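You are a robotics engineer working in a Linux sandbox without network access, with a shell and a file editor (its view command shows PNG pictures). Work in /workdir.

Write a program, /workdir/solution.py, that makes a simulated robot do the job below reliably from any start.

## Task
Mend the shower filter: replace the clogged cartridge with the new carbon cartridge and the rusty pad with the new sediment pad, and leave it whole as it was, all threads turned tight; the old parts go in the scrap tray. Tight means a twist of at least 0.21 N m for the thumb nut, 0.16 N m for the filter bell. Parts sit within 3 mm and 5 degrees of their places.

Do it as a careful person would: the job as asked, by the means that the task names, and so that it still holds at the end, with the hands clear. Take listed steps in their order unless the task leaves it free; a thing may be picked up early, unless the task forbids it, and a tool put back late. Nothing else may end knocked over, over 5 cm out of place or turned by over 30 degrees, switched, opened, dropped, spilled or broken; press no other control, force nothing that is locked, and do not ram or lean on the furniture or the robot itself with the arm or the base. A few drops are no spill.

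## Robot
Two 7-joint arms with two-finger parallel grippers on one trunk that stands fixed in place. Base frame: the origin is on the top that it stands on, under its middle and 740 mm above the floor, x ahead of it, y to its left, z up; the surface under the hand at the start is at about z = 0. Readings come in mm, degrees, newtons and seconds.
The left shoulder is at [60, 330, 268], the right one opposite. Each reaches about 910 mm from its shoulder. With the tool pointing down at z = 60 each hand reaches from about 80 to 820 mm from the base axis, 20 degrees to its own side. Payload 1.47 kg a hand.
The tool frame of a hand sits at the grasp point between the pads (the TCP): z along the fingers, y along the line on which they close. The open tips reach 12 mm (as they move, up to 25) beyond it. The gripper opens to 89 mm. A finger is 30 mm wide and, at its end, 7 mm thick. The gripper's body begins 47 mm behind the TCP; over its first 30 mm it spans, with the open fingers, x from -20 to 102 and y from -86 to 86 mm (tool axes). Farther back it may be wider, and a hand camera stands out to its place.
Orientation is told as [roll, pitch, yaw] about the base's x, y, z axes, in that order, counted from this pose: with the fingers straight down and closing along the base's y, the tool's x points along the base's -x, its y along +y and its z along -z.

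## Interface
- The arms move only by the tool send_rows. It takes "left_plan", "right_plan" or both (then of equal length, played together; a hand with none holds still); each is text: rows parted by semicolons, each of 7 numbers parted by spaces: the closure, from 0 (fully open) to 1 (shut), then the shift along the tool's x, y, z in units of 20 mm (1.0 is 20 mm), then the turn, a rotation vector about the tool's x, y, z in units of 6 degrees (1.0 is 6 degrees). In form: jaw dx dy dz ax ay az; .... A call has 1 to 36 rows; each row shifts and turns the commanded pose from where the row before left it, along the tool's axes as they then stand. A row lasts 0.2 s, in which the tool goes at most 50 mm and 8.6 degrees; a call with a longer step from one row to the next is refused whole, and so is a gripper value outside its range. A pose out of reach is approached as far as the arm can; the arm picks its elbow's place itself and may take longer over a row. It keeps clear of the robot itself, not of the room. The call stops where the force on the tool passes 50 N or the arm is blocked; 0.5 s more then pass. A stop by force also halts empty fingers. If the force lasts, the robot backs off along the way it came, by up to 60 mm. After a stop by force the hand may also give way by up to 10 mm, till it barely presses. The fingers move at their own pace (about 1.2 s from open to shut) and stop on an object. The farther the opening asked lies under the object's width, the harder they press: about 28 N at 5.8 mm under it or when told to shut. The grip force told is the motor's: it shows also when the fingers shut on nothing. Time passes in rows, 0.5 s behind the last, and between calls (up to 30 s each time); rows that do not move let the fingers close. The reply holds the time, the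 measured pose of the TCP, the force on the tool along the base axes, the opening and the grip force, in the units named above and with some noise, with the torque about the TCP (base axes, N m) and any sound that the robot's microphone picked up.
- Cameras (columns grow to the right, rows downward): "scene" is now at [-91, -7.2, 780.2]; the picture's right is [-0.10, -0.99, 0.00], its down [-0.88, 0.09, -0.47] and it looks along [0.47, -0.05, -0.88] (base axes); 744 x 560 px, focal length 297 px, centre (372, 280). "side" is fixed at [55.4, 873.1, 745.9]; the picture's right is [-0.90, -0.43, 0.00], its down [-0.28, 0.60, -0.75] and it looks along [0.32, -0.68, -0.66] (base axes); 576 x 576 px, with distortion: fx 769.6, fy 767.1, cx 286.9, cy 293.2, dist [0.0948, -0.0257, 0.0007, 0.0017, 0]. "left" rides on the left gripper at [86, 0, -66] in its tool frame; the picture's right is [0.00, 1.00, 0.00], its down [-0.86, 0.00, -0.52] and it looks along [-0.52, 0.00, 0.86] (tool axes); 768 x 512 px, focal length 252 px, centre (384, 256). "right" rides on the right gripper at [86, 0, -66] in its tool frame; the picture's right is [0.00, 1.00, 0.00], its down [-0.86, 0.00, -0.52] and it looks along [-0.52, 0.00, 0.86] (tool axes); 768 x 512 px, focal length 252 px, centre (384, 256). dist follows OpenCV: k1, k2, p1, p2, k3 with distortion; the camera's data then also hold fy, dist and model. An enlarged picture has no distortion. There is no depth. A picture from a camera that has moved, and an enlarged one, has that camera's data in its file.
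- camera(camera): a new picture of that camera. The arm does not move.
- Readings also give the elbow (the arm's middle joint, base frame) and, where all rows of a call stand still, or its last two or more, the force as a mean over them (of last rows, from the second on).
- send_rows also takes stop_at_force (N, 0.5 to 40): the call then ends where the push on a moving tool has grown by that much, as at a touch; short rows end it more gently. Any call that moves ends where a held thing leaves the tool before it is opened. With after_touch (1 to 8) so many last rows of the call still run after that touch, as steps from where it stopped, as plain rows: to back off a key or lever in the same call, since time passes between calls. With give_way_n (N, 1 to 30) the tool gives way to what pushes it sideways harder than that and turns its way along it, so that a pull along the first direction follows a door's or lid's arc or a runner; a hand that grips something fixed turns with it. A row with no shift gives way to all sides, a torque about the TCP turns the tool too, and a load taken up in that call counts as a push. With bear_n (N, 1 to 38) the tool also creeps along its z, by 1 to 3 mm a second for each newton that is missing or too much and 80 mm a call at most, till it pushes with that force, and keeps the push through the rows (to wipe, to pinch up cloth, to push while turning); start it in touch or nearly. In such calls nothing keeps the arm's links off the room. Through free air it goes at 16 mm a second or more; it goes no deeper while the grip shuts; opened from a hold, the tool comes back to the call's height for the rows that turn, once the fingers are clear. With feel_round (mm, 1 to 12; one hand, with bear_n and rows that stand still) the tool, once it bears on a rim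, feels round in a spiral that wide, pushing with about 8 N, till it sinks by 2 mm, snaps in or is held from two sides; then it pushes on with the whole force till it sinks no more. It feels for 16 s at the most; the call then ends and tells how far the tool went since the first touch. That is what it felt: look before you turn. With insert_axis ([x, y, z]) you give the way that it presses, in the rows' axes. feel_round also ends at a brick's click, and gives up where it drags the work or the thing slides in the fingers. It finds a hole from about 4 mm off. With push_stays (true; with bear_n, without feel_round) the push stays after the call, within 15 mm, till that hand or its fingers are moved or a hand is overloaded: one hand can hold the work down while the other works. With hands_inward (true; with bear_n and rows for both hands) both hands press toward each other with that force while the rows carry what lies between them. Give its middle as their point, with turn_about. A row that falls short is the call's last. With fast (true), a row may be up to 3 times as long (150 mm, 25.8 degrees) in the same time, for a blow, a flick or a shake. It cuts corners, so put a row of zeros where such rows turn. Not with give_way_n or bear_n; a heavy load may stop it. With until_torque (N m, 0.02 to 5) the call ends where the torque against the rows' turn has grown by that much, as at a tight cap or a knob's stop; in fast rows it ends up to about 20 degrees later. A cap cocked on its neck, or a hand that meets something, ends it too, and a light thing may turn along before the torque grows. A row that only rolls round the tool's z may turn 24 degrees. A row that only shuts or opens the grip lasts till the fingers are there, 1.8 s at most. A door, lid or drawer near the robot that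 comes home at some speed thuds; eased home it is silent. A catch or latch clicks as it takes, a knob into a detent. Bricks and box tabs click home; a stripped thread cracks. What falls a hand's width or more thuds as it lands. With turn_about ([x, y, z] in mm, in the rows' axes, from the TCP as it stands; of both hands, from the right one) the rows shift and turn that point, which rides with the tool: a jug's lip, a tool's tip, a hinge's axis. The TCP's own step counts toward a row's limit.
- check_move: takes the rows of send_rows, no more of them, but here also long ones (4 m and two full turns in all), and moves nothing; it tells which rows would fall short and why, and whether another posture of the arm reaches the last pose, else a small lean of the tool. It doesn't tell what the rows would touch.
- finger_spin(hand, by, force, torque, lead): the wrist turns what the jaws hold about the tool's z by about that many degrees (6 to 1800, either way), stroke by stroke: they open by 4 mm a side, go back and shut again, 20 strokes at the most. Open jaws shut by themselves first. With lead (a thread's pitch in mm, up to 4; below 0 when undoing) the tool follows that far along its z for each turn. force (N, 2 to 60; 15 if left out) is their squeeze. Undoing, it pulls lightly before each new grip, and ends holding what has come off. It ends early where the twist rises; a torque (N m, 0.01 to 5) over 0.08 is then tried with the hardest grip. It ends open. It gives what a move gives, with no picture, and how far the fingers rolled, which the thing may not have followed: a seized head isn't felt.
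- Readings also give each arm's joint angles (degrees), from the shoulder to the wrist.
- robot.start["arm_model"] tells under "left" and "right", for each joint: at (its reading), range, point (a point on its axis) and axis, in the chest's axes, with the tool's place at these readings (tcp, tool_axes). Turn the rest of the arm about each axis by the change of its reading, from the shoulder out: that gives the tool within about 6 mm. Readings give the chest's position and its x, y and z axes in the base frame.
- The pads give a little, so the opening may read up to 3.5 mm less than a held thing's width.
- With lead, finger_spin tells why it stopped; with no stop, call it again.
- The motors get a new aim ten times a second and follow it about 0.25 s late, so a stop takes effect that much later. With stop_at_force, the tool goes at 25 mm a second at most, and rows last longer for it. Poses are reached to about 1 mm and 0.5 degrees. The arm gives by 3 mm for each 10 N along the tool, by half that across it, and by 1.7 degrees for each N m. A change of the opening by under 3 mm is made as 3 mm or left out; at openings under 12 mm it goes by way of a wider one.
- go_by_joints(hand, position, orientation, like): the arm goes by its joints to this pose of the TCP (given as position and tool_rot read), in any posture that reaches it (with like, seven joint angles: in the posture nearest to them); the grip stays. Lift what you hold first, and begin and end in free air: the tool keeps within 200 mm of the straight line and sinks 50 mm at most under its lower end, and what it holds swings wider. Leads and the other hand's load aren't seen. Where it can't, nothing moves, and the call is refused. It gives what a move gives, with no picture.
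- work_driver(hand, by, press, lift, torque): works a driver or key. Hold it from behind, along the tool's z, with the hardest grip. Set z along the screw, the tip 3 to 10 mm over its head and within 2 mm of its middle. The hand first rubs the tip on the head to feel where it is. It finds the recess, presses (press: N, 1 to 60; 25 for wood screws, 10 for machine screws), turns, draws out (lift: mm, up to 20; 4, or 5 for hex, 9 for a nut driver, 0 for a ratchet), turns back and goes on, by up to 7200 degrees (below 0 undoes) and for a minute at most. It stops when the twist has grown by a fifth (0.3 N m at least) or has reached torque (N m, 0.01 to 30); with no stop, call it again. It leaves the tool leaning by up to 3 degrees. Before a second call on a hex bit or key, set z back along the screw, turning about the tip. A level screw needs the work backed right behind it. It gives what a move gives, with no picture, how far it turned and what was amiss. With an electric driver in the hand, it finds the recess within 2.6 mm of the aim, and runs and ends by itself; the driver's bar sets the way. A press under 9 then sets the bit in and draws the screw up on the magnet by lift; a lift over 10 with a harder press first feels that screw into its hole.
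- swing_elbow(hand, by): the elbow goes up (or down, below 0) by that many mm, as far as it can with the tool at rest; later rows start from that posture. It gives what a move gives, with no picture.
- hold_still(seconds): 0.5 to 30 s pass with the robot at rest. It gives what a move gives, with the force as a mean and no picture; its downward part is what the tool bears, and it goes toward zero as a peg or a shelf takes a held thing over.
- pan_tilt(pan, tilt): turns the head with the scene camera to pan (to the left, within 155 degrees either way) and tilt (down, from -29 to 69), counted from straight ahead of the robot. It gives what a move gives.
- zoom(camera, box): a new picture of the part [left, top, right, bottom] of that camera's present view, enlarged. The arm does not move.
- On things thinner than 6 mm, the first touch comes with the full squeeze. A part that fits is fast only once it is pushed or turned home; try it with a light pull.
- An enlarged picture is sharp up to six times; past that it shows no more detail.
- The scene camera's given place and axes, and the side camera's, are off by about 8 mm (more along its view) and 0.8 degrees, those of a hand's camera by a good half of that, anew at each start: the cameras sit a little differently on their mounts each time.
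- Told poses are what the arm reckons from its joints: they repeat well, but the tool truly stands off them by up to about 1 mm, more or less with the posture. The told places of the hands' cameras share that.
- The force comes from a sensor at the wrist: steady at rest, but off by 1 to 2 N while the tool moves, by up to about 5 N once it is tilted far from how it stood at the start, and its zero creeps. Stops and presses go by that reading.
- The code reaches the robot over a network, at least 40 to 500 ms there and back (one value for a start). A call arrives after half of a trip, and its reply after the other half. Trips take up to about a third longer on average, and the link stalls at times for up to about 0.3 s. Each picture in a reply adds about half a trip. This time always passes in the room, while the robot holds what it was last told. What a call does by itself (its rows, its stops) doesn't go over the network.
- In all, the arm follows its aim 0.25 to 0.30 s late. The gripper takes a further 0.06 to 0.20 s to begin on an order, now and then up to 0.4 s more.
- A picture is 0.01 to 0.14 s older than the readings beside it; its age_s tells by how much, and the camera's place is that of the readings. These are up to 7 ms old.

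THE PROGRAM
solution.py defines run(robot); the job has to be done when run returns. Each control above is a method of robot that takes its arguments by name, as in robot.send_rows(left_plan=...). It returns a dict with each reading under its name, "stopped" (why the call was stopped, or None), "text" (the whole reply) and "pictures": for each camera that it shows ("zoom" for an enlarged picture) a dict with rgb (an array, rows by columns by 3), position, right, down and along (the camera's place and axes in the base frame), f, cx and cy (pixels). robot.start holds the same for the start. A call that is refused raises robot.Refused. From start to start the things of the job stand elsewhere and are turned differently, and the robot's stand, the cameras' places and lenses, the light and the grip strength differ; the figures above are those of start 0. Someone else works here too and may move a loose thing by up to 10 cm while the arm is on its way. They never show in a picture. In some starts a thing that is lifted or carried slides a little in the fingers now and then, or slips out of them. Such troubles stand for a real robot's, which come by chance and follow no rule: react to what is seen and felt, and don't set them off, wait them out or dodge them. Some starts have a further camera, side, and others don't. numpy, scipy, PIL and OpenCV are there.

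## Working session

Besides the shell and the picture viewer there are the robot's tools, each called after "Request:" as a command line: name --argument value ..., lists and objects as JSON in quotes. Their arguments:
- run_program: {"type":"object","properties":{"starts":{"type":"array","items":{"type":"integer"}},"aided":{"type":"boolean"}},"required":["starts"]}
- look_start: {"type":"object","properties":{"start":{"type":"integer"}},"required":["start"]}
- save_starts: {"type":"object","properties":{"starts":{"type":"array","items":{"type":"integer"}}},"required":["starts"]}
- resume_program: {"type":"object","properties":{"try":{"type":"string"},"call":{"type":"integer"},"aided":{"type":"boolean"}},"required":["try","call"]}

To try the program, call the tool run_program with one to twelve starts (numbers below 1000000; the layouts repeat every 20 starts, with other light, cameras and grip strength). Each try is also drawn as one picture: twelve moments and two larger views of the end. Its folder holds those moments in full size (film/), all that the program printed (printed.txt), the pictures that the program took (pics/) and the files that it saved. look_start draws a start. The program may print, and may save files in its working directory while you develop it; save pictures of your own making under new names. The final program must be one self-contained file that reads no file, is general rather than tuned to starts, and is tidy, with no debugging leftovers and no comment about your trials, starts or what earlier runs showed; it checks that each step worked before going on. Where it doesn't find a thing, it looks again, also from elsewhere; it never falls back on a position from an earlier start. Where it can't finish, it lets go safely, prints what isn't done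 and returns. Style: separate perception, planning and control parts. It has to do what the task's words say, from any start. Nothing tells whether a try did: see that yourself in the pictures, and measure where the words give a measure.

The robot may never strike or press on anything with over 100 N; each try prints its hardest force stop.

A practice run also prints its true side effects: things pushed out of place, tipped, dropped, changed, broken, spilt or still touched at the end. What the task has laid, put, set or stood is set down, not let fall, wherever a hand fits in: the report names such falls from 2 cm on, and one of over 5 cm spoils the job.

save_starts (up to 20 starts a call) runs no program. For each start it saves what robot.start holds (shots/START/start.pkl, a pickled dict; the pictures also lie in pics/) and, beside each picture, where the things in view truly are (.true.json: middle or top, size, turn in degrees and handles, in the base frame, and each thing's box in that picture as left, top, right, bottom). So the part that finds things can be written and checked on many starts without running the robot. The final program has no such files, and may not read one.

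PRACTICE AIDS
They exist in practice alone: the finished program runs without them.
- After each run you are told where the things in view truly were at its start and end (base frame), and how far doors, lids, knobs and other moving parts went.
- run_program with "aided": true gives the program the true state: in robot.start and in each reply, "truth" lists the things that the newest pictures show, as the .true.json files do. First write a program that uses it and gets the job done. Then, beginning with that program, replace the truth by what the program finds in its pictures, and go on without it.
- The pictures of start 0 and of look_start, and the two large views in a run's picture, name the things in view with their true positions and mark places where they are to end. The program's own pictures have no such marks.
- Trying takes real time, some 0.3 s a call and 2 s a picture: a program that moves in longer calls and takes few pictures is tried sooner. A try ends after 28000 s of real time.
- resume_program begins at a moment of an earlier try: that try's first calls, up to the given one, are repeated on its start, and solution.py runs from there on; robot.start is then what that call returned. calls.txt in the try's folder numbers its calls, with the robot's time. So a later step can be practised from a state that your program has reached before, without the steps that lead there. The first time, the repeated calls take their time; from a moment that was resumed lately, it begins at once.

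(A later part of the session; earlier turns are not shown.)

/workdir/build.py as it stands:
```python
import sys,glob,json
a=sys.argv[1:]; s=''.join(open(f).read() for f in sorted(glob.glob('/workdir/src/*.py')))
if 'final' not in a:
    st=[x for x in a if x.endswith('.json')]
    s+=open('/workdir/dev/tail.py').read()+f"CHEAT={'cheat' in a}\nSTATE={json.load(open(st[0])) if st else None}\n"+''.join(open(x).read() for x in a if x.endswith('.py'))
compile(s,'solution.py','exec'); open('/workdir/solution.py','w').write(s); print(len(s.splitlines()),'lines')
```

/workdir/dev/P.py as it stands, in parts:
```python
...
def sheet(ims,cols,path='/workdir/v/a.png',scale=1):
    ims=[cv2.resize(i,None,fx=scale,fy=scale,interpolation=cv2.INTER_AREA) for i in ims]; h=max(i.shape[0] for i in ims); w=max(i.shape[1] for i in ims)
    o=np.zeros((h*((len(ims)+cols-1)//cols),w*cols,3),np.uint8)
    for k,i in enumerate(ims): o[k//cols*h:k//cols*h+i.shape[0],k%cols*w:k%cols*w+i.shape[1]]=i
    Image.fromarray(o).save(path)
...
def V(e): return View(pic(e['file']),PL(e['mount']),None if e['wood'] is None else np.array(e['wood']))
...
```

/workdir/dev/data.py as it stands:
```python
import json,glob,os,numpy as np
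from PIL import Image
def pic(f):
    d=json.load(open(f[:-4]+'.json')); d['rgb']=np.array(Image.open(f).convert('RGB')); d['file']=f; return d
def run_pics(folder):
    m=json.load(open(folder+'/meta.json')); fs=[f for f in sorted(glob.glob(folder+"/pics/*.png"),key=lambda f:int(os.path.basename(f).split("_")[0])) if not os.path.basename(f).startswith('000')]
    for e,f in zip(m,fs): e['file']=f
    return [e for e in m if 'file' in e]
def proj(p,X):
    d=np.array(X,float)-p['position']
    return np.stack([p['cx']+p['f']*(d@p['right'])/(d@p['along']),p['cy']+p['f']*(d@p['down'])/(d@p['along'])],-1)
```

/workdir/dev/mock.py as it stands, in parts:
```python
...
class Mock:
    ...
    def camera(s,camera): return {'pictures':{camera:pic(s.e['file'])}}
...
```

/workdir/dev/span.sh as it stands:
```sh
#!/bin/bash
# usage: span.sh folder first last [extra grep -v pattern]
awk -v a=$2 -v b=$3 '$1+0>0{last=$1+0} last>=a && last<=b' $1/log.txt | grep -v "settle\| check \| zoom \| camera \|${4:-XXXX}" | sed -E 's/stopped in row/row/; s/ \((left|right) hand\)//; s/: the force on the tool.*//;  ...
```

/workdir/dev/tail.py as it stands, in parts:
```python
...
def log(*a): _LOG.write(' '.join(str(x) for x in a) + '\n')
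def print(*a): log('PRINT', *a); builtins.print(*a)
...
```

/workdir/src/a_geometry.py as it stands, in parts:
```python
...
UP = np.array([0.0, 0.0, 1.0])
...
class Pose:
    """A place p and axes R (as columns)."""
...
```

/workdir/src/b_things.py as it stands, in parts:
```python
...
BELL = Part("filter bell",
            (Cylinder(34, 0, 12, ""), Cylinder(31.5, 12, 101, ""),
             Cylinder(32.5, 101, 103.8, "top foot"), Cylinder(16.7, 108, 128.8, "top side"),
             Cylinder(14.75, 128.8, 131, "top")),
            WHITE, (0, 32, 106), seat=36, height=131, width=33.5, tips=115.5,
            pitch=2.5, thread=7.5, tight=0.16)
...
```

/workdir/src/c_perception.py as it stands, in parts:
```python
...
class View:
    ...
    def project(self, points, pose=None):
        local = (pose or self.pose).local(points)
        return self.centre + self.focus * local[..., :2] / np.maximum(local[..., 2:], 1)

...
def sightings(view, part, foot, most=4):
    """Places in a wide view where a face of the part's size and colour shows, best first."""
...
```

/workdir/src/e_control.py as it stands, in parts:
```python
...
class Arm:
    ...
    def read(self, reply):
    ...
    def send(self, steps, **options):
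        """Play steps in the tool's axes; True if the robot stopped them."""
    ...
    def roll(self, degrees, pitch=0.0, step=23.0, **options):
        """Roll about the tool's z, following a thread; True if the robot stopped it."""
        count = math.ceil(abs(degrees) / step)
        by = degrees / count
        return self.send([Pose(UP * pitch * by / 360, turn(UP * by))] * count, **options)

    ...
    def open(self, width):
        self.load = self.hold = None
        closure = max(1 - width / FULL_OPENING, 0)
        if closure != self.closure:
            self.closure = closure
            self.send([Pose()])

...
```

Request:
run_program --starts '[100,102,105,109,111,114]' --aided true

```text
start 100: the program ran to its end; ended at 557 s after 389 calls; force stops 0; side effects: none; picture: runs/020_start100/film.png
truly, at the start (base frame, mm): filter head middle [205.0, 23.0, 64.0], turned -45.0 degrees; new carbon cartridge middle [231.0, 245.0, 27.0], turned -54.0 degrees; mineral ring middle [205.0, 23.0, 96.0], turned -45.0 degrees; new sediment pad middle [322.0, 256.0, 14.0], turned 78.0 degrees; thumb nut middle [205.0, 23.0, 123.0], turned -45.0 degrees; filter bell middle [205.0, 23.0, 102.0], turned -45.0 degrees; clogged cartridge middle [205.0, 23.0, 67.0], turned -45.0 degrees; rusty pad middle [205.0, 23.0, 110.0], turned -45.0 degrees; scrap top [285.0, -145.0, 4.0], turned -90.0 degrees; spares board middle [294.0, 211.0, 4.0], turned -77.0 degrees; yellow t-shirt middle [470.0, -46.0, 28.0], its own corners (two of the hem, then the upper outer ends) [[407.0, -28.0, 2.0], [436.0, -115.0, 2.0], [466.0, -142.0, 1.0], [426.0, 36.0, 1.0]], the middle of its top edge [570.0, -67.0, 2.0], 20% lying open; scrap tray middle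 [285.0, -145.0, 15.0], turned -90.0 degrees; shower filter leaflet middle [509.0, 392.0, 133.0], turned -93.0 degrees; folded blue t-shirt middle [467.0, -375.0, 31.0], turned -89.0 degrees; folded blue t-shirt middle [477.0, -371.0, 10.0], turned -91.0 degrees
truly, at the end (base frame, mm): filter head middle [205.0, 25.0, 64.0], turned 178.0 degrees; new carbon cartridge middle [158.0, -82.0, 21.0], turned -129.0 degrees; mineral ring middle [205.0, 25.0, 96.0], turned 178.0 degrees; new sediment pad middle [322.0, 256.0, 14.0], turned 78.0 degrees; thumb nut middle [205.0, 25.0, 123.0], turned 178.0 degrees; filter bell middle [220.0, 475.0, 33.0], turned -149.0 degrees; clogged cartridge middle [205.0, 25.0, 67.0], turned 178.0 degrees; rusty pad middle [205.0, 25.0, 110.0], turned 178.0 degrees; scrap top [285.0, -145.0, 4.0], turned -90.0 degrees; shower filter leaflet middle [509.0, 392.0, 133.0], turned -93.0 degrees; spares board middle [294.0, 211.0, 4.0], turned -77.0 degrees
Trouble: the filter bell left the fingers.
Trouble: the filter bell is not in sight.
Trouble: the filter bell is not in sight.
Trouble: the filter bell is not in sight.
Trouble: the filter bell is not in sight.

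start 102: the program ran to its end; ended at 642 s after 399 calls; force stops 0; side effects: none; picture: runs/020_start102/film.png
truly, at the start (base frame, mm): filter head middle [171.0, -7.0, 64.0], turned -84.0 degrees; new carbon cartridge middle [188.0, 243.0, 26.0], turned -21.0 degrees; mineral ring middle [171.0, -7.0, 96.0], turned -84.0 degrees; new sediment pad middle [283.0, 197.0, 14.0], turned 128.0 degrees; thumb nut middle [171.0, -7.0, 123.0], turned -84.0 degrees; filter bell middle [171.0, -7.0, 102.0], turned -84.0 degrees; clogged cartridge middle [171.0, -7.0, 67.0], turned -84.0 degrees; rusty pad middle [171.0, -7.0, 110.0], turned -84.0 degrees; scrap top [232.0, -168.0, 4.0], turned -90.0 degrees; shower filter leaflet middle [455.0, 247.0, 133.0], turned -90.0 degrees; folded blue t-shirt middle [417.0, -425.0, 31.0], turned -89.0 degrees; yellow t-shirt middle [420.0, -96.0, 28.0], its own corners (two of the hem, then the upper outer ends) [[357.0, -78.0, 2.0], [386.0, -165.0, 2.0], [416.0, -192.0, 1.0], [376.0, -14.0, 1.0]], the middle of its top edge [520.0, -117.0, 2.0], 20% lying open; folded blue t-shirt middle [427.0, -420.0, 10.0], turned -91.0 degrees; scrap tray middle [232.0, -168.0, 15.0], turned -90.0 degrees; spares board middle [245.0, 209.0, 4.0], turned -94.0 degrees; iron heat dial middle [770.0, -125.0, 218.0], turned to 0.0 degrees (shut 0.0, open 270.0)
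truly, at the end (base frame, mm): filter head middle [170.0, -6.0, 64.0], turned -84.0 degrees; new carbon cartridge middle [281.0, 32.0, 21.0], turned 121.0 degrees; mineral ring middle [170.0, -6.0, 96.0], turned -84.0 degrees; new sediment pad middle [283.0, 197.0, 14.0], turned 128.0 degrees; thumb nut middle [170.0, -6.0, 123.0], turned -84.0 degrees; filter bell middle [218.0, 545.0, 33.0], turned 33.0 degrees; clogged cartridge middle [170.0, -6.0, 67.0], turned -84.0 degrees; rusty pad middle [170.0, -6.0, 110.0], turned -84.0 degrees; scrap top [232.0, -168.0, 4.0], turned -90.0 degrees; shower filter leaflet middle [455.0, 247.0, 133.0], turned -90.0 degrees; spares board middle [245.0, 209.0, 4.0], turned -94.0 degrees
truly, parts that move: iron heat dial turns from 0 (shut) to 270 (open) degrees: 0 at the start, 0 to 0 on the way, 0 at the end; pink mailer right outer wall turns from 90 (shut) to 0 (open) degrees: -0 at the start, -0 to -0 on the way, -0 at the end; pink mailer right wall top turns from 90 (shut) to 0 (open) degrees: 0 at the start, 0 to 0 on the way, 0 at the end; pink mailer right inner wall turns from 90 (shut) to 0 (open) degrees: 0 at the start, 0 to 0 on the way, 0 at the end; pink mailer right front ear turns from 90 (shut) to 0 (open) degrees: -0 at the start, -0 to -0 on the way, -0 at the end
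Trouble: the filter bell is not in sight.
Trouble: the filter bell is not in sight.
Trouble: the filter bell is not in sight.
Trouble: the filter bell is not in sight.

start 105: the program ran to its end; ended at 498 s after 371 calls; force stops 0; side effects: none; picture: runs/020_start105/film.png
truly, at the start (base frame, mm): filter head middle [251.0, 65.0, 64.0], turned -115.0 degrees; new carbon cartridge middle [232.0, 337.0, 26.0], turned -101.0 degrees; mineral ring middle [251.0, 65.0, 96.0], turned -115.0 degrees; new sediment pad middle [238.0, 215.0, 14.0], turned 119.0 degrees; thumb nut middle [251.0, 65.0, 123.0], turned -115.0 degrees; filter bell middle [251.0, 65.0, 102.0], turned -115.0 degrees; clogged cartridge middle [251.0, 65.0, 67.0], turned -115.0 degrees; rusty pad middle [251.0, 65.0, 110.0], turned -115.0 degrees; scrap top [282.0, -156.0, 4.0], turned -86.0 degrees; shower filter leaflet middle [515.0, 310.0, 133.0], turned -92.0 degrees; spares board middle [284.0, 260.0, 4.0], turned -97.0 degrees; yellow t-shirt middle [470.0, -46.0, 28.0], its own corners (two of the hem, then the upper outer ends) [[407.0, -28.0, 2.0], [436.0, -115.0, 2.0], [466.0, -142.0, 1.0], [426.0, 36.0, 1.0]], the middle of its top edge [570.0, -67.0, 2.0], 20% lying open; scrap tray middle [282.0, -156.0, 15.0], turned -86.0 degrees
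truly, at the end (base frame, mm): filter head middle [251.0, 64.0, 64.0], turned -110.0 degrees; new carbon cartridge middle [144.0, 170.0, 21.0], turned -151.0 degrees; mineral ring middle [251.0, 64.0, 96.0], turned -110.0 degrees; new sediment pad middle [238.0, 215.0, 14.0], turned 119.0 degrees; thumb nut middle [251.0, 64.0, 123.0], turned -110.0 degrees; filter bell middle [286.0, 527.0, 33.0], turned -77.0 degrees; clogged cartridge middle [251.0, 64.0, 67.0], turned -110.0 degrees; rusty pad middle [251.0, 64.0, 110.0], turned -110.0 degrees; scrap top [282.0, -156.0, 4.0], turned -86.0 degrees; shower filter leaflet middle [515.0, 310.0, 133.0], turned -92.0 degrees; spares board middle [284.0, 260.0, 4.0], turned -97.0 degrees
Trouble: the filter bell is not in sight.
Trouble: the filter bell is not in sight.
Trouble: the filter bell is not in sight.
Trouble: the filter bell is not in sight.

start 109: the program ran to its end; ended at 351 s after 227 calls; force stops 0; side effects: none; picture: runs/020_start109/film.png
truly, at the start (base frame, mm): filter head middle [230.0, 128.0, 64.0], turned -101.0 degrees; new carbon cartridge middle [256.0, 328.0, 29.0], turned 29.0 degrees; mineral ring middle [230.0, 128.0, 96.0], turned -101.0 degrees; new sediment pad middle [334.0, 214.0, 13.0], turned 102.0 degrees; thumb nut middle [230.0, 128.0, 123.0], turned -101.0 degrees; filter bell middle [230.0, 128.0, 102.0], turned -101.0 degrees; clogged cartridge middle [230.0, 128.0, 67.0], turned -101.0 degrees; rusty pad middle [230.0, 128.0, 110.0], turned -101.0 degrees; scrap top [288.0, -79.0, 4.0], turned -102.0 degrees; shower filter leaflet middle [497.0, 330.0, 133.0], turned -88.0 degrees; yellow t-shirt middle [470.0, 4.0, 28.0], its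 own corners (two of the hem, then the upper outer ends) [[407.0, 22.0, 2.0], [436.0, -65.0, 2.0], [466.0, -92.0, 1.0], [426.0, 86.0, 1.0]], the middle of its top edge [570.0, -17.0, 2.0], 20% lying open; spares board middle [290.0, 295.0, 4.0], turned -90.0 degrees; scrap tray middle [288.0, -79.0, 15.0], turned -102.0 degrees; iron heat dial middle [820.0, -25.0, 218.0], turned to 0.0 degrees (shut 0.0, open 270.0); iron middle [820.0, -40.0, 215.0], turned 90.0 degrees
truly, at the end (base frame, mm): filter head middle [230.0, 127.0, 64.0], turned -97.0 degrees; new carbon cartridge middle [166.0, -11.0, 21.0], turned -30.0 degrees; mineral ring middle [230.0, 127.0, 96.0], turned -97.0 degrees; new sediment pad middle [334.0, 214.0, 13.0], turned 102.0 degrees; thumb nut middle [230.0, 127.0, 123.0], turned -97.0 degrees; filter bell middle [250.0, 429.0, 66.0], turned 99.0 degrees; clogged cartridge middle [230.0, 127.0, 67.0], turned -97.0 degrees; rusty pad middle [230.0, 127.0, 110.0], turned -97.0 degrees; scrap top [288.0, -79.0, 4.0], turned -102.0 degrees; spares board middle [290.0, 295.0, 4.0], turned -90.0 degrees; shower filter leaflet middle [497.0, 330.0, 133.0], turned -88.0 degrees
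truly, parts that move: iron heat dial turns from 0 (shut) to 270 (open) degrees: 0 at the start, 0 to 0 on the way, 0 at the end

start 111: the program ran to its end; ended at 530 s after 367 calls; force stops 0; side effects: none; picture: runs/020_start111/film.png
truly, at the start (base frame, mm): filter head middle [179.0, 179.0, 64.0], turned -116.0 degrees; new carbon cartridge middle [240.0, 452.0, 29.0], turned 90.0 degrees; mineral ring middle [179.0, 179.0, 96.0], turned -116.0 degrees; new sediment pad middle [321.0, 321.0, 11.0], turned 162.0 degrees; thumb nut middle [179.0, 179.0, 123.0], turned -116.0 degrees; filter bell middle [179.0, 179.0, 102.0], turned -116.0 degrees; clogged cartridge middle [179.0, 179.0, 67.0], turned -116.0 degrees; rusty pad middle [179.0, 179.0, 110.0], turned -116.0 degrees; scrap top [296.0, 8.0, 4.0], turned -89.0 degrees; shower filter leaflet middle [501.0, 540.0, 133.0], turned -90.0 degrees; yellow t-shirt middle [470.0, 104.0, 28.0], its own corners (two of the hem, then the upper outer ends) [[407.0, 122.0, 2.0], [436.0, 35.0, 2.0], [466.0, 8.0, 1.0], [426.0, 186.0, 1.0]], the middle of its top edge [570.0, 83.0, 2.0], 20% lying open; scrap tray middle [296.0, 8.0, 15.0], turned -89.0 degrees; spares board middle [263.0, 391.0, 4.0], turned -89.0 degrees; folded blue t-shirt middle [467.0, -225.0, 31.0], turned -89.0 degrees; folded blue t-shirt middle [477.0, -220.0, 10.0], turned -91.0 degrees; iron heat dial middle [820.0, 75.0, 218.0], turned to 0.0 degrees (shut 0.0, open 270.0)
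truly, at the end (base frame, mm): filter head middle [178.0, 180.0, 64.0], turned -116.0 degrees; new carbon cartridge middle [170.0, 31.0, 21.0], turned 8.0 degrees; mineral ring middle [178.0, 180.0, 96.0], turned -116.0 degrees; new sediment pad middle [321.0, 321.0, 11.0], turned 162.0 degrees; thumb nut middle [178.0, 180.0, 123.0], turned -116.0 degrees; filter bell middle [88.0, 520.0, 33.0], turned 80.0 degrees; clogged cartridge middle [178.0, 180.0, 67.0], turned -116.0 degrees; rusty pad middle [178.0, 180.0, 110.0], turned -116.0 degrees; scrap top [296.0, 8.0, 4.0], turned -89.0 degrees; spares board middle [263.0, 391.0, 4.0], turned -89.0 degrees; shower filter leaflet middle [501.0, 540.0, 133.0], turned -90.0 degrees
truly, parts that move: iron heat dial turns from 0 (shut) to 270 (open) degrees: 0 at the start, 0 to 0 on the way, 0 at the end
Trouble: the filter bell is not in sight.
Trouble: the filter bell is not in sight.
Trouble: the filter bell is not in sight.
Trouble: the filter bell is not in sight.

start 114: the program crashed; ended at 102 s after 78 calls; force stops 0; side effects: sf carbon is still touched; picture: runs/020_start114/film.png
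truly, at the start (base frame, mm): filter head middle [238.0, 82.0, 64.0], turned -83.0 degrees; new carbon cartridge middle [323.0, 370.0, 26.0], turned 175.0 degrees; mineral ring middle [238.0, 82.0, 96.0], turned -83.0 degrees; new sediment pad middle [313.0, 259.0, 14.0], turned 68.0 degrees; thumb nut middle [238.0, 82.0, 123.0], turned -83.0 degrees; filter bell middle [238.0, 82.0, 102.0], turned -83.0 degrees; clogged cartridge middle [238.0, 82.0, 67.0], turned -83.0 degrees; rusty pad middle [238.0, 82.0, 110.0], turned -83.0 degrees; scrap top [300.0, -95.0, 4.0], turned -92.0 degrees; yellow t-shirt middle [470.0, 4.0, 28.0], its own corners (two of the hem, then the upper outer ends) [[407.0, 22.0, 2.0], [436.0, -65.0, 2.0], [466.0, -92.0, 1.0], [426.0, 86.0, 1.0]], the middle of its top edge [570.0, -17.0, 2.0], 20% lying open; scrap tray middle [300.0, -95.0, 15.0], turned -92.0 degrees; spares board middle [285.0, 275.0, 4.0], turned -99.0 degrees; folded blue t-shirt middle [467.0, -325.0, 31.0], turned -89.0 degrees; shower filter leaflet middle [508.0, 432.0, 133.0], turned -89.0 degrees; folded blue t-shirt middle [477.0, -320.0, 10.0], turned -91.0 degrees; iron heat dial middle [820.0, -25.0, 218.0], turned to 0.0 degrees (shut 0.0, open 270.0)
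truly, at the end (base frame, mm): filter head middle [238.0, 82.0, 64.0], turned -83.0 degrees; new carbon cartridge middle [165.0, -44.0, 206.0], turned 91.0 degrees; mineral ring middle [238.0, 82.0, 96.0], turned -83.0 degrees; new sediment pad middle [313.0, 259.0, 14.0], turned 68.0 degrees; thumb nut middle [238.0, 82.0, 123.0], turned -83.0 degrees; filter bell middle [238.0, 82.0, 102.0], turned -83.0 degrees; clogged cartridge middle [238.0, 82.0, 67.0], turned -83.0 degrees; rusty pad middle [238.0, 82.0, 110.0], turned -83.0 degrees; scrap top [300.0, -95.0, 4.0], turned -92.0 degrees; scrap tray middle [300.0, -95.0, 15.0], turned -92.0 degrees; yellow t-shirt middle [470.0, 4.0, 28.0], its own corners (two of the hem, then the upper outer ends) [[407.0, 22.0, 2.0], [436.0, -65.0, 2.0], [466.0, -92.0, 1.0], [426.0, 86.0, 1.0]], the middle of its top edge [570.0, -17.0, 2.0], 20% lying open; spares board middle [285.0, 275.0, 4.0], turned -99.0 degrees
truly, parts that move: iron heat dial turns from 0 (shut) to 270 (open) degrees: 0 at the start, 0 to 0 on the way, 0 at the end
Traceback (most recent call last):
  File "solution.py", line 1686, in run
    try: main(job, spy)
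         ~~~~^^^^^^^^^^
  File "solution.py", line 1711, in main
    job.persist(lambda: job.fetch(part, ASIDE)); topple(job, part, rng)
                                                 ~~~~~~^^^^^^^^^^^^^^^^
  File "solution.py", line 1704, in topple
    job.travel(t.raised(10)); arm.feel_to(t)
    ~~~~~~~~~~^^^^^^^^^^^^^^
  File "solution.py", line 1283, in travel
    raise Mishap("something is in the hand's way")
<run_path>.Mishap: something is in the hand's way
```

```bash
cd /workdir && for s in 100 102 105 109 111; do echo "== $s"; grep "PRINT" runs/020_start$s/log.txt | uniq | cut -c7-90 | tr '\n' ';'; echo; done; n=$(grep -B1 -m1 "bell left" runs/020_start100/log.txt | head -1 | cut -d' ' -f1); dev/span.sh runs/020_start100 $((n-22)) $((n+32)) 'TOPPLED\|TRAY\|BOARD' | cut -c1-165; tail -12 runs/020_start114/log.txt | head -3 | cut -c1-200; grep -B3 Traceback runs/020_start114/log.txt | cut -c1-220
```

```text
== 100
TOPPLE new carbon cartridge [150.0,-80.0,0.0] 186;UPRIGHT new carbon cartridge;Trouble: the filter bell left the fingers.;TOPPLE filter bell [260.0,400.0,-0.0] 119;Trouble: the filter bell is not in sight.;FAILED filter bell;
== 102
TOPPLE new carbon cartridge [160.0,130.0,-0.0] 165;UPRIGHT new carbon cartridge;TOPPLE filter bell [220.0,470.0,0.0] 112;Trouble: the filter bell is not in sight.;FAILED filter bell;
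== 105
TOPPLE new carbon cartridge [140.0,170.0,0.0] 157;UPRIGHT new carbon cartridge;TOPPLE filter bell [260.0,400.0,-0.0] 29;Trouble: the filter bell is not in sight.;FAILED filter bell;
== 109
TOPPLE new carbon cartridge [160.0,-0.0,0.0] 137;UPRIGHT new carbon cartridge;TOPPLE filter bell [250.0,430.0,-0.0] 120;UPRIGHT filter bell;
== 111
TOPPLE new carbon cartridge [160.0,30.0,0.0] 148;UPRIGHT new carbon cartridge;TOPPLE filter bell [170.0,510.0,0.0] 171;Trouble: the filter bell is not in sight.;FAILED filter bell;
111 unscrew/roll_to/roll l p=[204.0,24.5,175.8] r=[-0.1,0.0,-19.5] F=[0.3,0.0,0.0] Tz=-0.01 j7=-125 w=50.6/0  
112 unscrew/grip l p=[203.7,24.1,175.9] r=[0.0,0.0,-19.4] F=[-2.5,-1.3,0.4] Tz=-0.22 j7=-125 w=33.9/27  
113 unscrew/press_and_roll/roll l p=[204.0,23.3,176.1] r=[0.0,0.2,20.6] F=[-1.5,-1.8,6.7] Tz=-0.05 j7=-89 w=33.9/27  
114 unscrew/roll l p=[204.7,24.4,177.7] r=[-0.1,0.0,-109.1] F=[2.2,1.8,8.4] Tz=-0.05 j7=127 w=33.9/27  
115 unscrew/pulls_free l p=[204.6,24.4,177.7] r=[-0.1,0.0,-109.1] F=[2.7,-1.2,-0.2] Tz=0.0 j7=127 w=33.9/27 STOP row 5
116 unscrew/open l p=[203.5,25.1,177.6] r=[-0.1,0.0,-109.1] F=[-0.2,-0.2,0.2] Tz=-0.01 j7=127 w=49.9/0  
117 unscrew/roll_to/roll l p=[203.0,25.1,178.0] r=[0.3,0.3,-19.7] F=[0.0,-0.2,0.1] Tz=-0.01 j7=-126 w=49.9/0  
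119 unscrew/grip l p=[204.0,24.1,178.0] r=[-0.1,0.0,-19.0] F=[-0.9,-1.5,0.3] Tz=0.0 j7=-126 w=33.9/23  
120 unscrew/roll l p=[204.7,24.0,179.9] r=[-0.2,0.0,-108.8] F=[-0.2,0.0,0.6] Tz=-0.02 j7=127 w=33.9/23  
121 unscrew/pulls_free l p=[204.7,24.0,179.9] r=[-0.2,0.0,-108.9] F=[0.0,-0.1,-0.1] Tz=0.01 j7=127 w=33.9/22 STOP row 3
122 unscrew/open l p=[204.7,24.0,179.9] r=[-0.2,0.0,-108.9] F=[-0.1,-0.1,-0.1] Tz=-0.02 j7=127 w=49.9/0  
123 unscrew/roll_to/roll l p=[204.3,24.0,180.0] r=[-0.1,0.2,-19.5] F=[-0.1,0.1,0.1] Tz=-0.01 j7=-127 w=49.9/0  
125 unscrew/grip l p=[204.5,23.7,179.9] r=[0.1,0.0,-18.9] F=[-0.4,-1.4,0.2] Tz=0.0 j7=-126 w=33.9/23  
126 unscrew/roll l p=[204.4,23.8,181.8] r=[-0.1,0.0,-109.0] F=[-0.6,-0.1,0.4] Tz=0.03 j7=127 w=33.9/23  
127 unscrew/pulls_free l p=[204.4,23.8,181.8] r=[-0.1,0.0,-109.1] F=[-0.1,-0.4,-0.3] Tz=-0.01 j7=126 w=33.9/27 STOP row 3
128 unscrew/open l p=[204.4,23.8,181.7] r=[-0.1,0.0,-109.1] F=[0.0,-0.2,-0.2] Tz=-0.01 j7=126 w=49.9/0  
129 unscrew/roll_to/roll l p=[204.2,24.3,182.0] r=[-0.2,-0.1,-19.4] F=[-0.3,-0.1,0.2] Tz=0.0 j7=-127 w=49.9/0  
130 unscrew/grip l p=[204.2,24.0,182.3] r=[-0.3,-0.1,-19.2] F=[0.0,-0.6,0.1] Tz=-0.01 j7=-126 w=33.9/23  
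131 unscrew/roll l p=[204.5,24.2,183.8] r=[-0.2,-0.2,-109.0] F=[-0.1,0.0,1.3] Tz=-0.01 j7=126 w=33.9/22  
132 unscrew/pulls_free l p=[204.4,24.2,188.5] r=[0.0,-0.3,-109.1] F=[0.0,0.0,-1.2] Tz=0.0 j7=126 w=33.9/22  
133 rise/feel_to l p=[204.9,24.3,231.7] r=[0.1,-0.4,-109.1] F=[-0.1,-0.1,0.0] Tz=-0.02 j7=126 w=25.0/0 STOP row 9: the held thing left the tool; the c
PRINT Trouble: the filter bell left the fingers.
134 recover/get_clear/open l p=[204.9,24.3,231.6] r=[0.0,-0.3,-109.1] F=[0.0,-0.1,-0.1] Tz=-0.01 j7=126 w=44.2/0  
135 recover/survey/open l p=[204.9,24.3,231.6] r=[0.0,-0.3,-109.1] F=[0.1,-0.3,0.0] Tz=-0.02 j7=126 w=89.0/0  
137 recover/survey/visit/travel/move l p=[220.0,0.0,401.7] r=[-0.3,0.0,-0.4] F=[0.2,-0.1,-0.2] Tz=0.01 j7=-110 w=89.0/0  
141 recover/survey/look l p=[220.0,0.1,400.8] r=[-0.3,0.0,-0.2] F=[-0.1,-0.4,-0.1] Tz=0.0 j7=-110 w=89.0/0  
   FINDHEAD ok sup 0.78 p [203.9,24.7,0.3] yaw 135.3 err [-1.1,1.7,0.3] Ttilt 0 Tyaw -45.0
   PART new sediment pad ok sup 0.97 foot [320.3,255.5,9.0] err [-1.7,-0.5,1.0] Ttilt 0 Tyaw 78.0
   PART new carbon cartridge ok sup 0.94 foot [156.2,-80.4,0.4] err [-1.8,1.6,0.4] Ttilt 0 Tyaw -129.0
   PART filter bell ok sup 0.65 foot [204.2,24.2,43.1] err [-0.8,1.2,-0.4] Ttilt 0 Tyaw -45.0
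149 open l p=[220.0,0.1,400.8] r=[-0.3,0.0,-0.2] F=[0.0,-0.3,0.0] Tz=0.0 j7=-110 w=49.9/0  
150 travel/move l p=[206.0,24.3,228.0] r=[0.0,-0.2,90.1] F=[0.0,-0.5,0.3] Tz=0.01 j7=-24 w=49.9/0  
   PART filter bell ok sup 0.84 foot [204.5,24.2,43.3] err [-0.5,1.2,-0.2] Ttilt 0 Tyaw -45.0
156 feel_to l p=[204.6,24.3,183.4] r=[-0.1,0.2,90.0] F=[0.0,-0.3,0.4] Tz=-0.01 j7=-24 w=49.9/0  
159 unscrew/roll_to/roll l p=[204.8,23.5,183.6] r=[-0.3,0.0,-19.9] F=[-0.2,-0.3,-0.2] Tz=-0.01 j7=-127 w=49.9/0  
163 unscrew/grip l p=[204.3,24.0,183.3] r=[0.1,-0.2,-19.9] F=[-0.8,-2.7,0.3] Tz=0.01 j7=-127 w=33.9/22  
164 unscrew/pulls_free l p=[204.2,23.8,183.2] r=[0.2,-0.2,-20.0] F=[-0.5,-2.1,0.0] Tz=-0.02 j7=-127 w=33.9/23 STOP row 3
165 unscrew/roll l p=[203.7,25.2,184.9] r=[-0.1,0.0,-110.2] F=[0.1,-0.2,-1.0] Tz=-0.01 j7=124 w=33.9/23  
    try: main(job, spy)
         ~~~~^^^^^^^^^^
  File "solution.py", line 1711, in main
76 topple/travel/move t=94.3 l p=[169.9,-58.7,261.9] r=[-0.1,0.1,85.2] F=[0.1,0.1,-0.5] Tz=0.01 j7=-26 w=49.6/28  
77 topple/travel/move t=97.1 l p=[159.9,-26.3,260.7] r=[-26.6,50.5,72.3] F=[0.4,0.0,-0.8] Tz=-0.03 j7=-46 w=49.6/27  
78 topple/travel/feel_to t=101.8 l p=[160.1,-26.6,219.9] r=[-26.6,50.5,72.2] F=[0.4,-0.1,-0.7] Tz=-0.03 j7=-40 w=49.6/27 STOP stopped in row 3 (left hand): the arm was blocked (arm near the robot's body); the commanded p
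Traceback (most recent call last):
```

```bash
cd /workdir && dev/span.sh runs/020_start100 165 200 'TOPPLED\|TRAY\|BOARD' | cut -c1-165 | head -24; python - <<'E'
exec(open('/workdir/dev/P.py').read())
print([(e['n'],e['truth']['filter head']['yaw']) for e in run_pics('runs/020_start100') if 'filter head' in e['truth'] and 100<e['n']<230][::2])
E
for s in 100 102 105 109 111; do grep -o "w=[0-9.]*/[0-9]*" runs/020_start$s/log.txt | grep -v "/0$" | sort | uniq -c | sort -rn | head -4 | tr '\n' ' '; echo; done
```

```text
165 unscrew/roll l p=[203.7,25.2,184.9] r=[-0.1,0.0,-110.2] F=[0.1,-0.2,-1.0] Tz=-0.01 j7=124 w=33.9/23  
166 unscrew/pulls_free l p=[203.9,24.5,190.5] r=[-0.1,0.1,-110.2] F=[-0.1,-0.1,-1.0] Tz=0.0 j7=124 w=33.9/23  
167 rise/feel_to l p=[204.5,24.7,294.1] r=[-0.1,0.0,-110.2] F=[0.1,-0.1,-1.2] Tz=-0.02 j7=124 w=33.9/22  
169 topple/carry/travel/move l p=[258.8,400.7,291.9] r=[0.2,0.0,-140.0] F=[-0.1,-0.6,-0.7] Tz=-0.02 j7=58 w=33.9/22  
   PART filter bell ok sup 0.84 foot [259.4,400.6,153.9] err [-0.7,0.4,-0.6] Ttilt 0 Tyaw 157.0
174 topple/travel/move l p=[259.8,400.5,312.7] r=[0.1,0.0,-140.0] F=[0.1,-0.5,-1.1] Tz=0.01 j7=58 w=33.9/23  
175 topple/travel/move l p=[216.5,477.9,311.9] r=[39.7,-7.0,-142.3] F=[-0.6,-0.9,-1.5] Tz=0.08 j7=43 w=33.9/22  
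176 topple/travel/feel_to l p=[217.1,477.5,141.9] r=[39.6,-7.0,-142.2] F=[-0.5,-0.7,-1.3] Tz=0.1 j7=25 w=33.9/22  
180 topple/feel_to l p=[217.2,478.2,130.8] r=[39.8,-7.2,-142.3] F=[-0.8,-0.8,-1.2] Tz=0.12 j7=24 w=33.9/22  
PRINT TOPPLE filter bell [260.0,400.0,-0.0] 119
181 topple/open l p=[217.2,478.3,130.7] r=[39.7,-7.1,-142.2] F=[-0.8,-0.6,-0.6] Tz=0.1 j7=24 w=84.8/1  
182 topple/rise/move l p=[217.1,477.7,330.4] r=[39.6,-7.1,-142.2] F=[-0.6,-0.9,-0.4] Tz=0.11 j7=36 w=84.8/0  
183 survey/open l p=[217.1,477.8,330.1] r=[39.7,-7.2,-142.2] F=[-0.6,-1.0,-0.5] Tz=0.11 j7=36 w=89.0/0  
185 survey/visit/travel/move l p=[219.1,0.2,399.7] r=[0.1,0.0,-0.4] F=[0.0,-0.3,0.0] Tz=0.0 j7=-99 w=89.0/0  
187 survey/look l p=[220.1,0.4,399.7] r=[0.1,-0.1,0.2] F=[0.1,-0.2,-0.1] Tz=0.0 j7=-99 w=89.0/0  
   FINDHEAD ok sup 1.00 p [203.1,26.1,-3.3] yaw -1.8 err [-1.9,1.1,-3.3] Ttilt 0 Tyaw 178.0
   PART new sediment pad ok sup 0.99 foot [320.0,255.6,9.5] err [-2.0,-0.4,1.5] Ttilt 0 Tyaw 78.0
   PART new carbon cartridge ok sup 0.95 foot [156.0,-80.0,0.4] err [-2.0,2.0,0.4] Ttilt 0 Tyaw -129.0
   PART filter bell NONE sup 0.08 foot [87.2,-337.0,6.2] err [-143.0,-823.9,36.8] Ttilt 91 Tyaw -149.0
   PART filter bell NONE sup 0.17 foot [68.8,-233.9,11.1] err [-137.3,-716.8,41.7] Ttilt 91 Tyaw -149.0
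   PART filter bell NONE sup 0.41 foot [175.4,45.1,5.1] err [-44.6,-445.8,35.6] Ttilt 91 Tyaw -149.0
   PART filter bell NONE sup 0.28 foot [255.0,195.4,3.7] err [48.8,-266.3,33.3] Ttilt 91 Tyaw -149.0
   PART filter bell NONE sup 0.44 foot [174.5,-0.3,49.5] err [-34.1,-465.3,80.2] Ttilt 91 Tyaw -149.0
   PART filter bell NONE sup 0.37 foot [208.1,38.4,107.4] err [-22.6,-446.2,138.3] Ttilt 91 Tyaw -149.0
[(103, -45.0), (143, -45.0), (145, -45.0), (153, -45.0), (188, 178.0), (190, 178.0), (192, 178.0), (194, 178.0), (196, 178.0), (204, 178.0), (206, 178.0), (208, 178.0), (210, 178.0), (217, 178.0), (219, 178.0), (221, 178.0), (227, 178.0), (229, 178.0)]
     12 w=33.9/22      11 w=33.9/23       7 w=48.0/16       5 w=33.9/27 
     12 w=49.0/27      12 w=33.7/23       6 w=49.0/28       6 w=33.7/22 
     14 w=33.2/28      12 w=33.2/27      10 w=50.0/27       1 w=50.0/28 
     23 w=33.5/27      10 w=49.7/27       5 w=33.5/23       3 w=33.5/22 
     16 w=34.0/22       8 w=48.0/16       5 w=34.0/23       4 w=48.0/17 
```

```bash
cd /workdir && python - <<'E'
exec(open('/workdir/dev/P.py').read())
ims=[]
for s in (100,102,105,111):
    es=[e for e in run_pics(f'runs/020_start{s}') if e['tag'].endswith('survey/look')][-4:]
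    for e in (es[0],es[1],es[3]):
        v=V(e); im=v.rgb.astype(np.uint8).copy()
        for k,p in enumerate(sightings(v,BELL,4,8)):
            u=v.project(p(UP*106)); cv2.putText(im,str(k),tuple(int(x) for x in u),0,0.7,(255,0,0),2)
        ims.append(im)
sheet(ims,3,scale=0.66)
E
```

```text
(no output)
```

View /workdir/v/a.png

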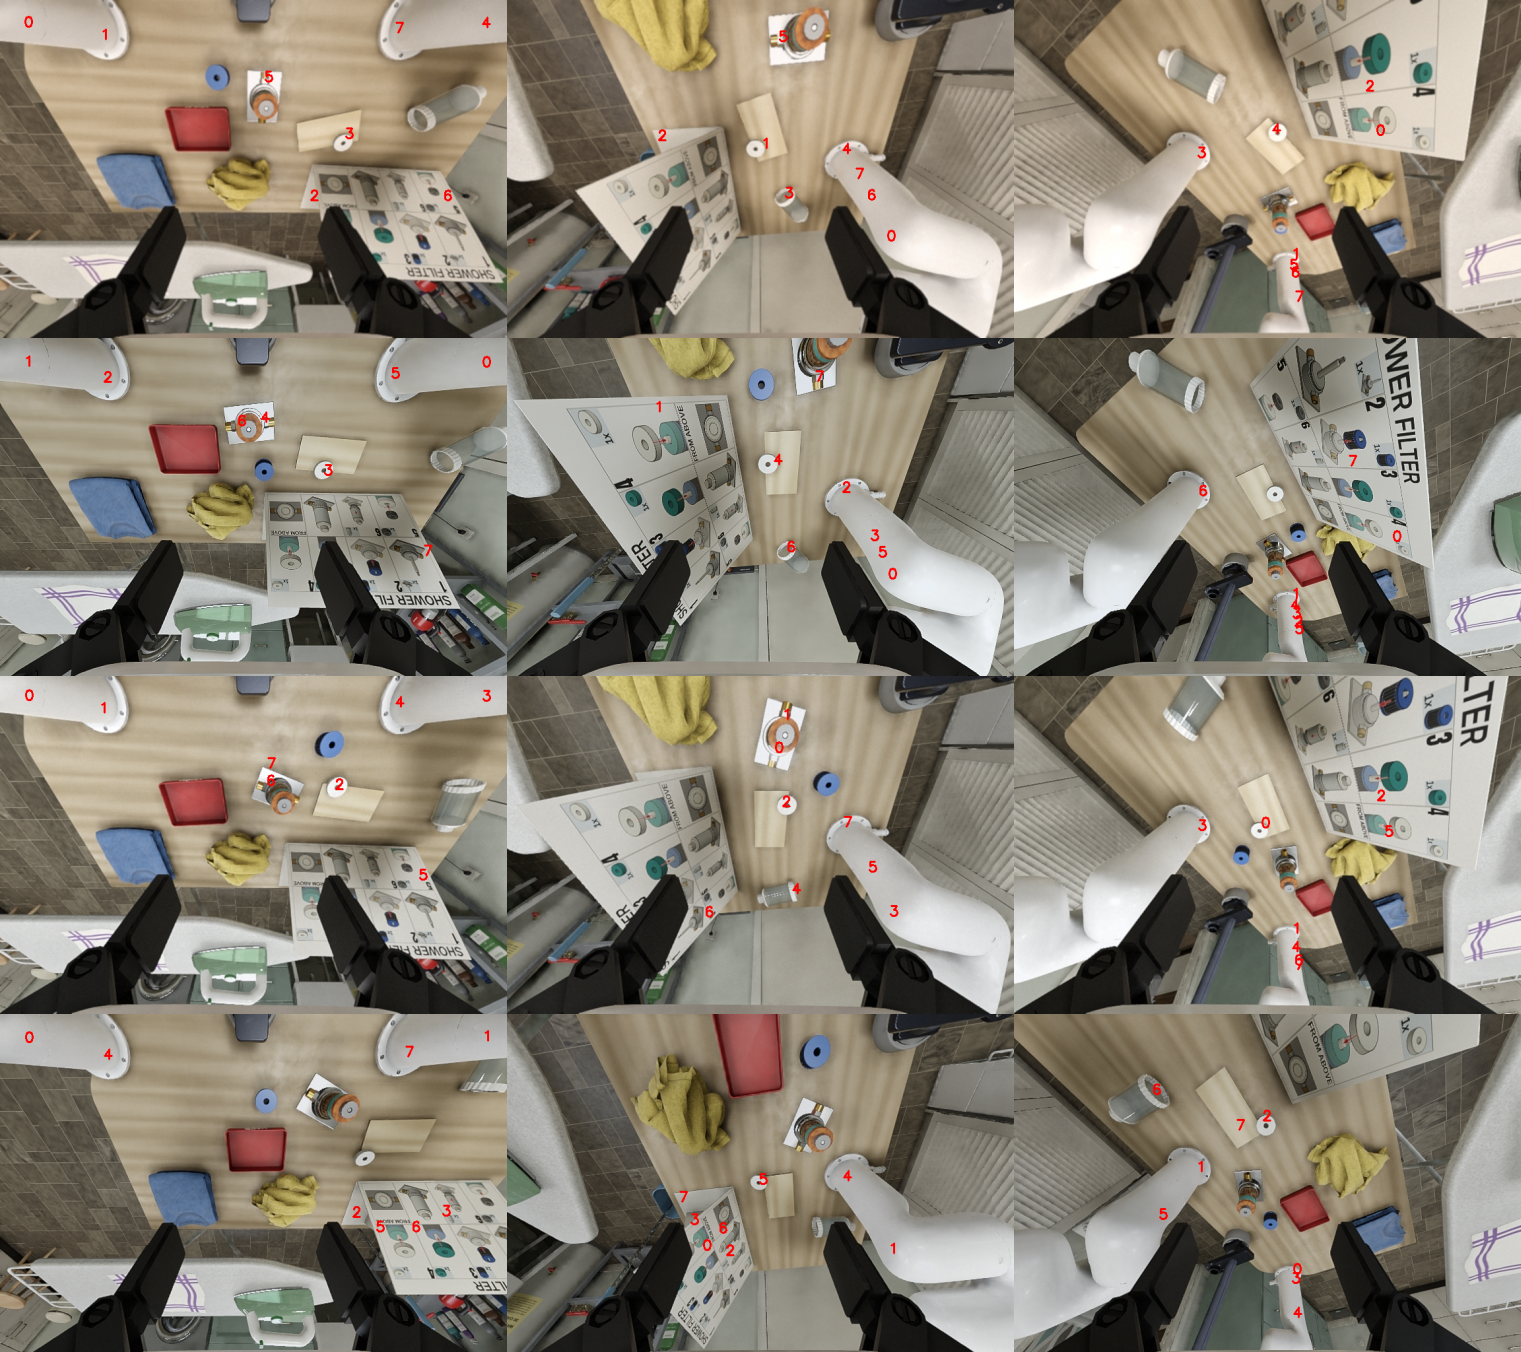

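```bash
cd /workdir && cat > dev/x_probe.py <<'E'
def main(job, spy):
    arm = job.arm; arm.closure = 1 - 25.5 / 89
    def T():
        r = spy.r.camera(camera='left'); t = {t['name']: t for t in r['truth']}
        log('   ', [(n[-4:], t[n]['centre'], t[n]['yaw'], t[n]['tilt']) for n in ('filter bell', 'filter head') if n in t])
    T(); arm.send([Pose()] * 2)
    for k in range(6):
        arm.roll(-8, 2.5, step=4); T()
    for k in range(4):
        arm.send([Pose(-UP)] * 2); T()
E
python build.py dev/x_probe.py
```

```text
1701 lines
```

Request:
resume_program --try "020_start100" --call 163 --aided true

```text
start 100: the program ran to its end; ended at 246 s after 22 calls; force stops 0; side effects: sf bell is still touched; picture: runs/021_start100/film.png
truly, at the start (base frame, mm): filter head middle [205.0, 23.0, 64.0], turned -45.0 degrees; new carbon cartridge middle [231.0, 245.0, 27.0], turned -54.0 degrees; mineral ring middle [205.0, 23.0, 96.0], turned -45.0 degrees; new sediment pad middle [322.0, 256.0, 14.0], turned 78.0 degrees; thumb nut middle [205.0, 23.0, 123.0], turned -45.0 degrees; filter bell middle [205.0, 23.0, 102.0], turned -45.0 degrees; clogged cartridge middle [205.0, 23.0, 67.0], turned -45.0 degrees; rusty pad middle [205.0, 23.0, 110.0], turned -45.0 degrees; scrap top [285.0, -145.0, 4.0], turned -90.0 degrees; spares board middle [294.0, 211.0, 4.0], turned -77.0 degrees; yellow t-shirt middle [470.0, -46.0, 28.0], its own corners (two of the hem, then the upper outer ends) [[407.0, -28.0, 2.0], [436.0, -115.0, 2.0], [466.0, -142.0, 1.0], [426.0, 36.0, 1.0]], the middle of its top edge [570.0, -67.0, 2.0], 20% lying open; scrap tray middle [285.0, -145.0, 15.0], turned -90.0 degrees; shower filter leaflet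 middle [509.0, 392.0, 133.0], turned -93.0 degrees; folded blue t-shirt middle [467.0, -375.0, 31.0], turned -89.0 degrees; folded blue t-shirt middle [477.0, -371.0, 10.0], turned -91.0 degrees
truly, at the end (base frame, mm): filter head middle [205.0, 25.0, 64.0], turned -13.0 degrees; new carbon cartridge middle [158.0, -82.0, 21.0], turned -129.0 degrees; mineral ring middle [205.0, 25.0, 96.0], turned -13.0 degrees; new sediment pad middle [322.0, 256.0, 14.0], turned 78.0 degrees; thumb nut middle [205.0, 25.0, 123.0], turned -13.0 degrees; filter bell middle [205.0, 25.0, 117.0], turned -11.0 degrees; clogged cartridge middle [205.0, 25.0, 67.0], turned -13.0 degrees; rusty pad middle [205.0, 25.0, 110.0], turned -13.0 degrees; scrap top [285.0, -145.0, 4.0], turned -90.0 degrees; scrap tray middle [285.0, -145.0, 15.0], turned -90.0 degrees; spares board middle [294.0, 211.0, 4.0], turned -77.0 degrees; yellow t-shirt middle [470.0, -46.0, 28.0], its own corners (two of the hem, then the upper outer ends) [[407.0, -28.0, 2.0], [436.0, -115.0, 2.0], [466.0, -142.0, 1.0], [426.0, 36.0, 1.0]], the middle of its top edge [570.0, -67.0, 2.0], 20% lying open
```

```bash
cd /workdir && cut -c1-150 runs/021_start100/log.txt
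```

```text
    [('bell', [205.0, 24.0, 109.0], -46.0, 0), ('head', [205.0, 24.0, 64.0], -45.0, 0)]
1  t=232.1 l p=[204.4,24.2,183.4] r=[0.1,-0.2,-20.0] F=[-0.7,-2.7,0.1] Tz=-0.01 j7=-127 w=33.9/23  
2 roll t=233.1 l p=[204.2,24.7,183.3] r=[0.1,-0.1,-12.9] F=[-0.3,-0.7,0.5] Tz=-0.42 j7=-120 w=33.6/23  
    [('bell', [205.0, 24.0, 109.0], -41.0, 0), ('head', [205.0, 24.0, 64.0], -42.0, 0)]
3 roll t=235.0 l p=[204.1,24.6,183.3] r=[0.2,-0.1,-5.2] F=[0.5,-0.3,0.2] Tz=-0.55 j7=-113 w=33.3/27  
    [('bell', [205.0, 24.0, 109.0], -40.0, 0), ('head', [205.0, 24.0, 64.0], -42.0, 0)]
4 roll t=236.4 l p=[204.2,25.1,183.2] r=[0.3,-0.1,3.5] F=[0.6,0.9,1.3] Tz=-0.37 j7=-105 w=33.6/28  
    [('bell', [206.0, 25.0, 109.0], -32.0, 0), ('head', [206.0, 25.0, 64.0], -34.0, 0)]
5 roll t=237.7 l p=[203.4,24.4,183.0] r=[-0.1,-0.2,10.9] F=[-1.6,-0.5,0.0] Tz=-0.46 j7=-98 w=33.6/27  
    [('bell', [205.0, 24.0, 109.0], -26.0, 0), ('head', [205.0, 24.0, 64.0], -28.0, 0)]
6 roll t=239.1 l p=[204.8,25.1,183.1] r=[-0.1,0.0,19.1] F=[0.9,1.8,0.8] Tz=-0.4 j7=-90 w=33.6/28  
    [('bell', [206.0, 25.0, 109.0], -19.0, 0), ('head', [206.0, 25.0, 64.0], -21.0, 0)]
7 roll t=240.4 l p=[204.1,24.6,182.9] r=[0.0,-0.2,27.3] F=[-0.8,1.0,0.6] Tz=-0.43 j7=-82 w=33.6/28  
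    [('bell', [205.0, 25.0, 109.0], -12.0, 0), ('head', [205.0, 25.0, 64.0], -13.0, 0)]
8  t=241.8 l p=[204.1,24.4,185.1] r=[0.0,-0.1,28.0] F=[0.0,-0.4,-1.1] Tz=0.0 j7=-82 w=33.6/28  
    [('bell', [205.0, 25.0, 111.0], -11.0, 0), ('head', [205.0, 25.0, 64.0], -13.0, 0)]
9  t=243.1 l p=[204.0,24.6,187.0] r=[0.0,-0.1,28.0] F=[0.1,-0.2,-1.0] Tz=0.0 j7=-82 w=33.6/28  
    [('bell', [205.0, 25.0, 113.0], -11.0, 0), ('head', [205.0, 25.0, 64.0], -13.0, 0)]
10  t=244.4 l p=[204.2,24.4,189.3] r=[0.0,-0.1,28.0] F=[0.2,-0.4,-1.2] Tz=0.0 j7=-82 w=33.6/28  
    [('bell', [205.0, 25.0, 115.0], -11.0, 0), ('head', [205.0, 25.0, 64.0], -13.0, 0)]
11  t=245.8 l p=[204.0,24.7,191.0] r=[-0.1,-0.1,28.0] F=[-0.2,-0.4,-0.8] Tz=-0.01 j7=-82 w=33.6/28  
    [('bell', [205.0, 25.0, 117.0], -11.0, 0), ('head', [205.0, 25.0, 64.0], -13.0, 0)]
END t 245.8 calls 11
```

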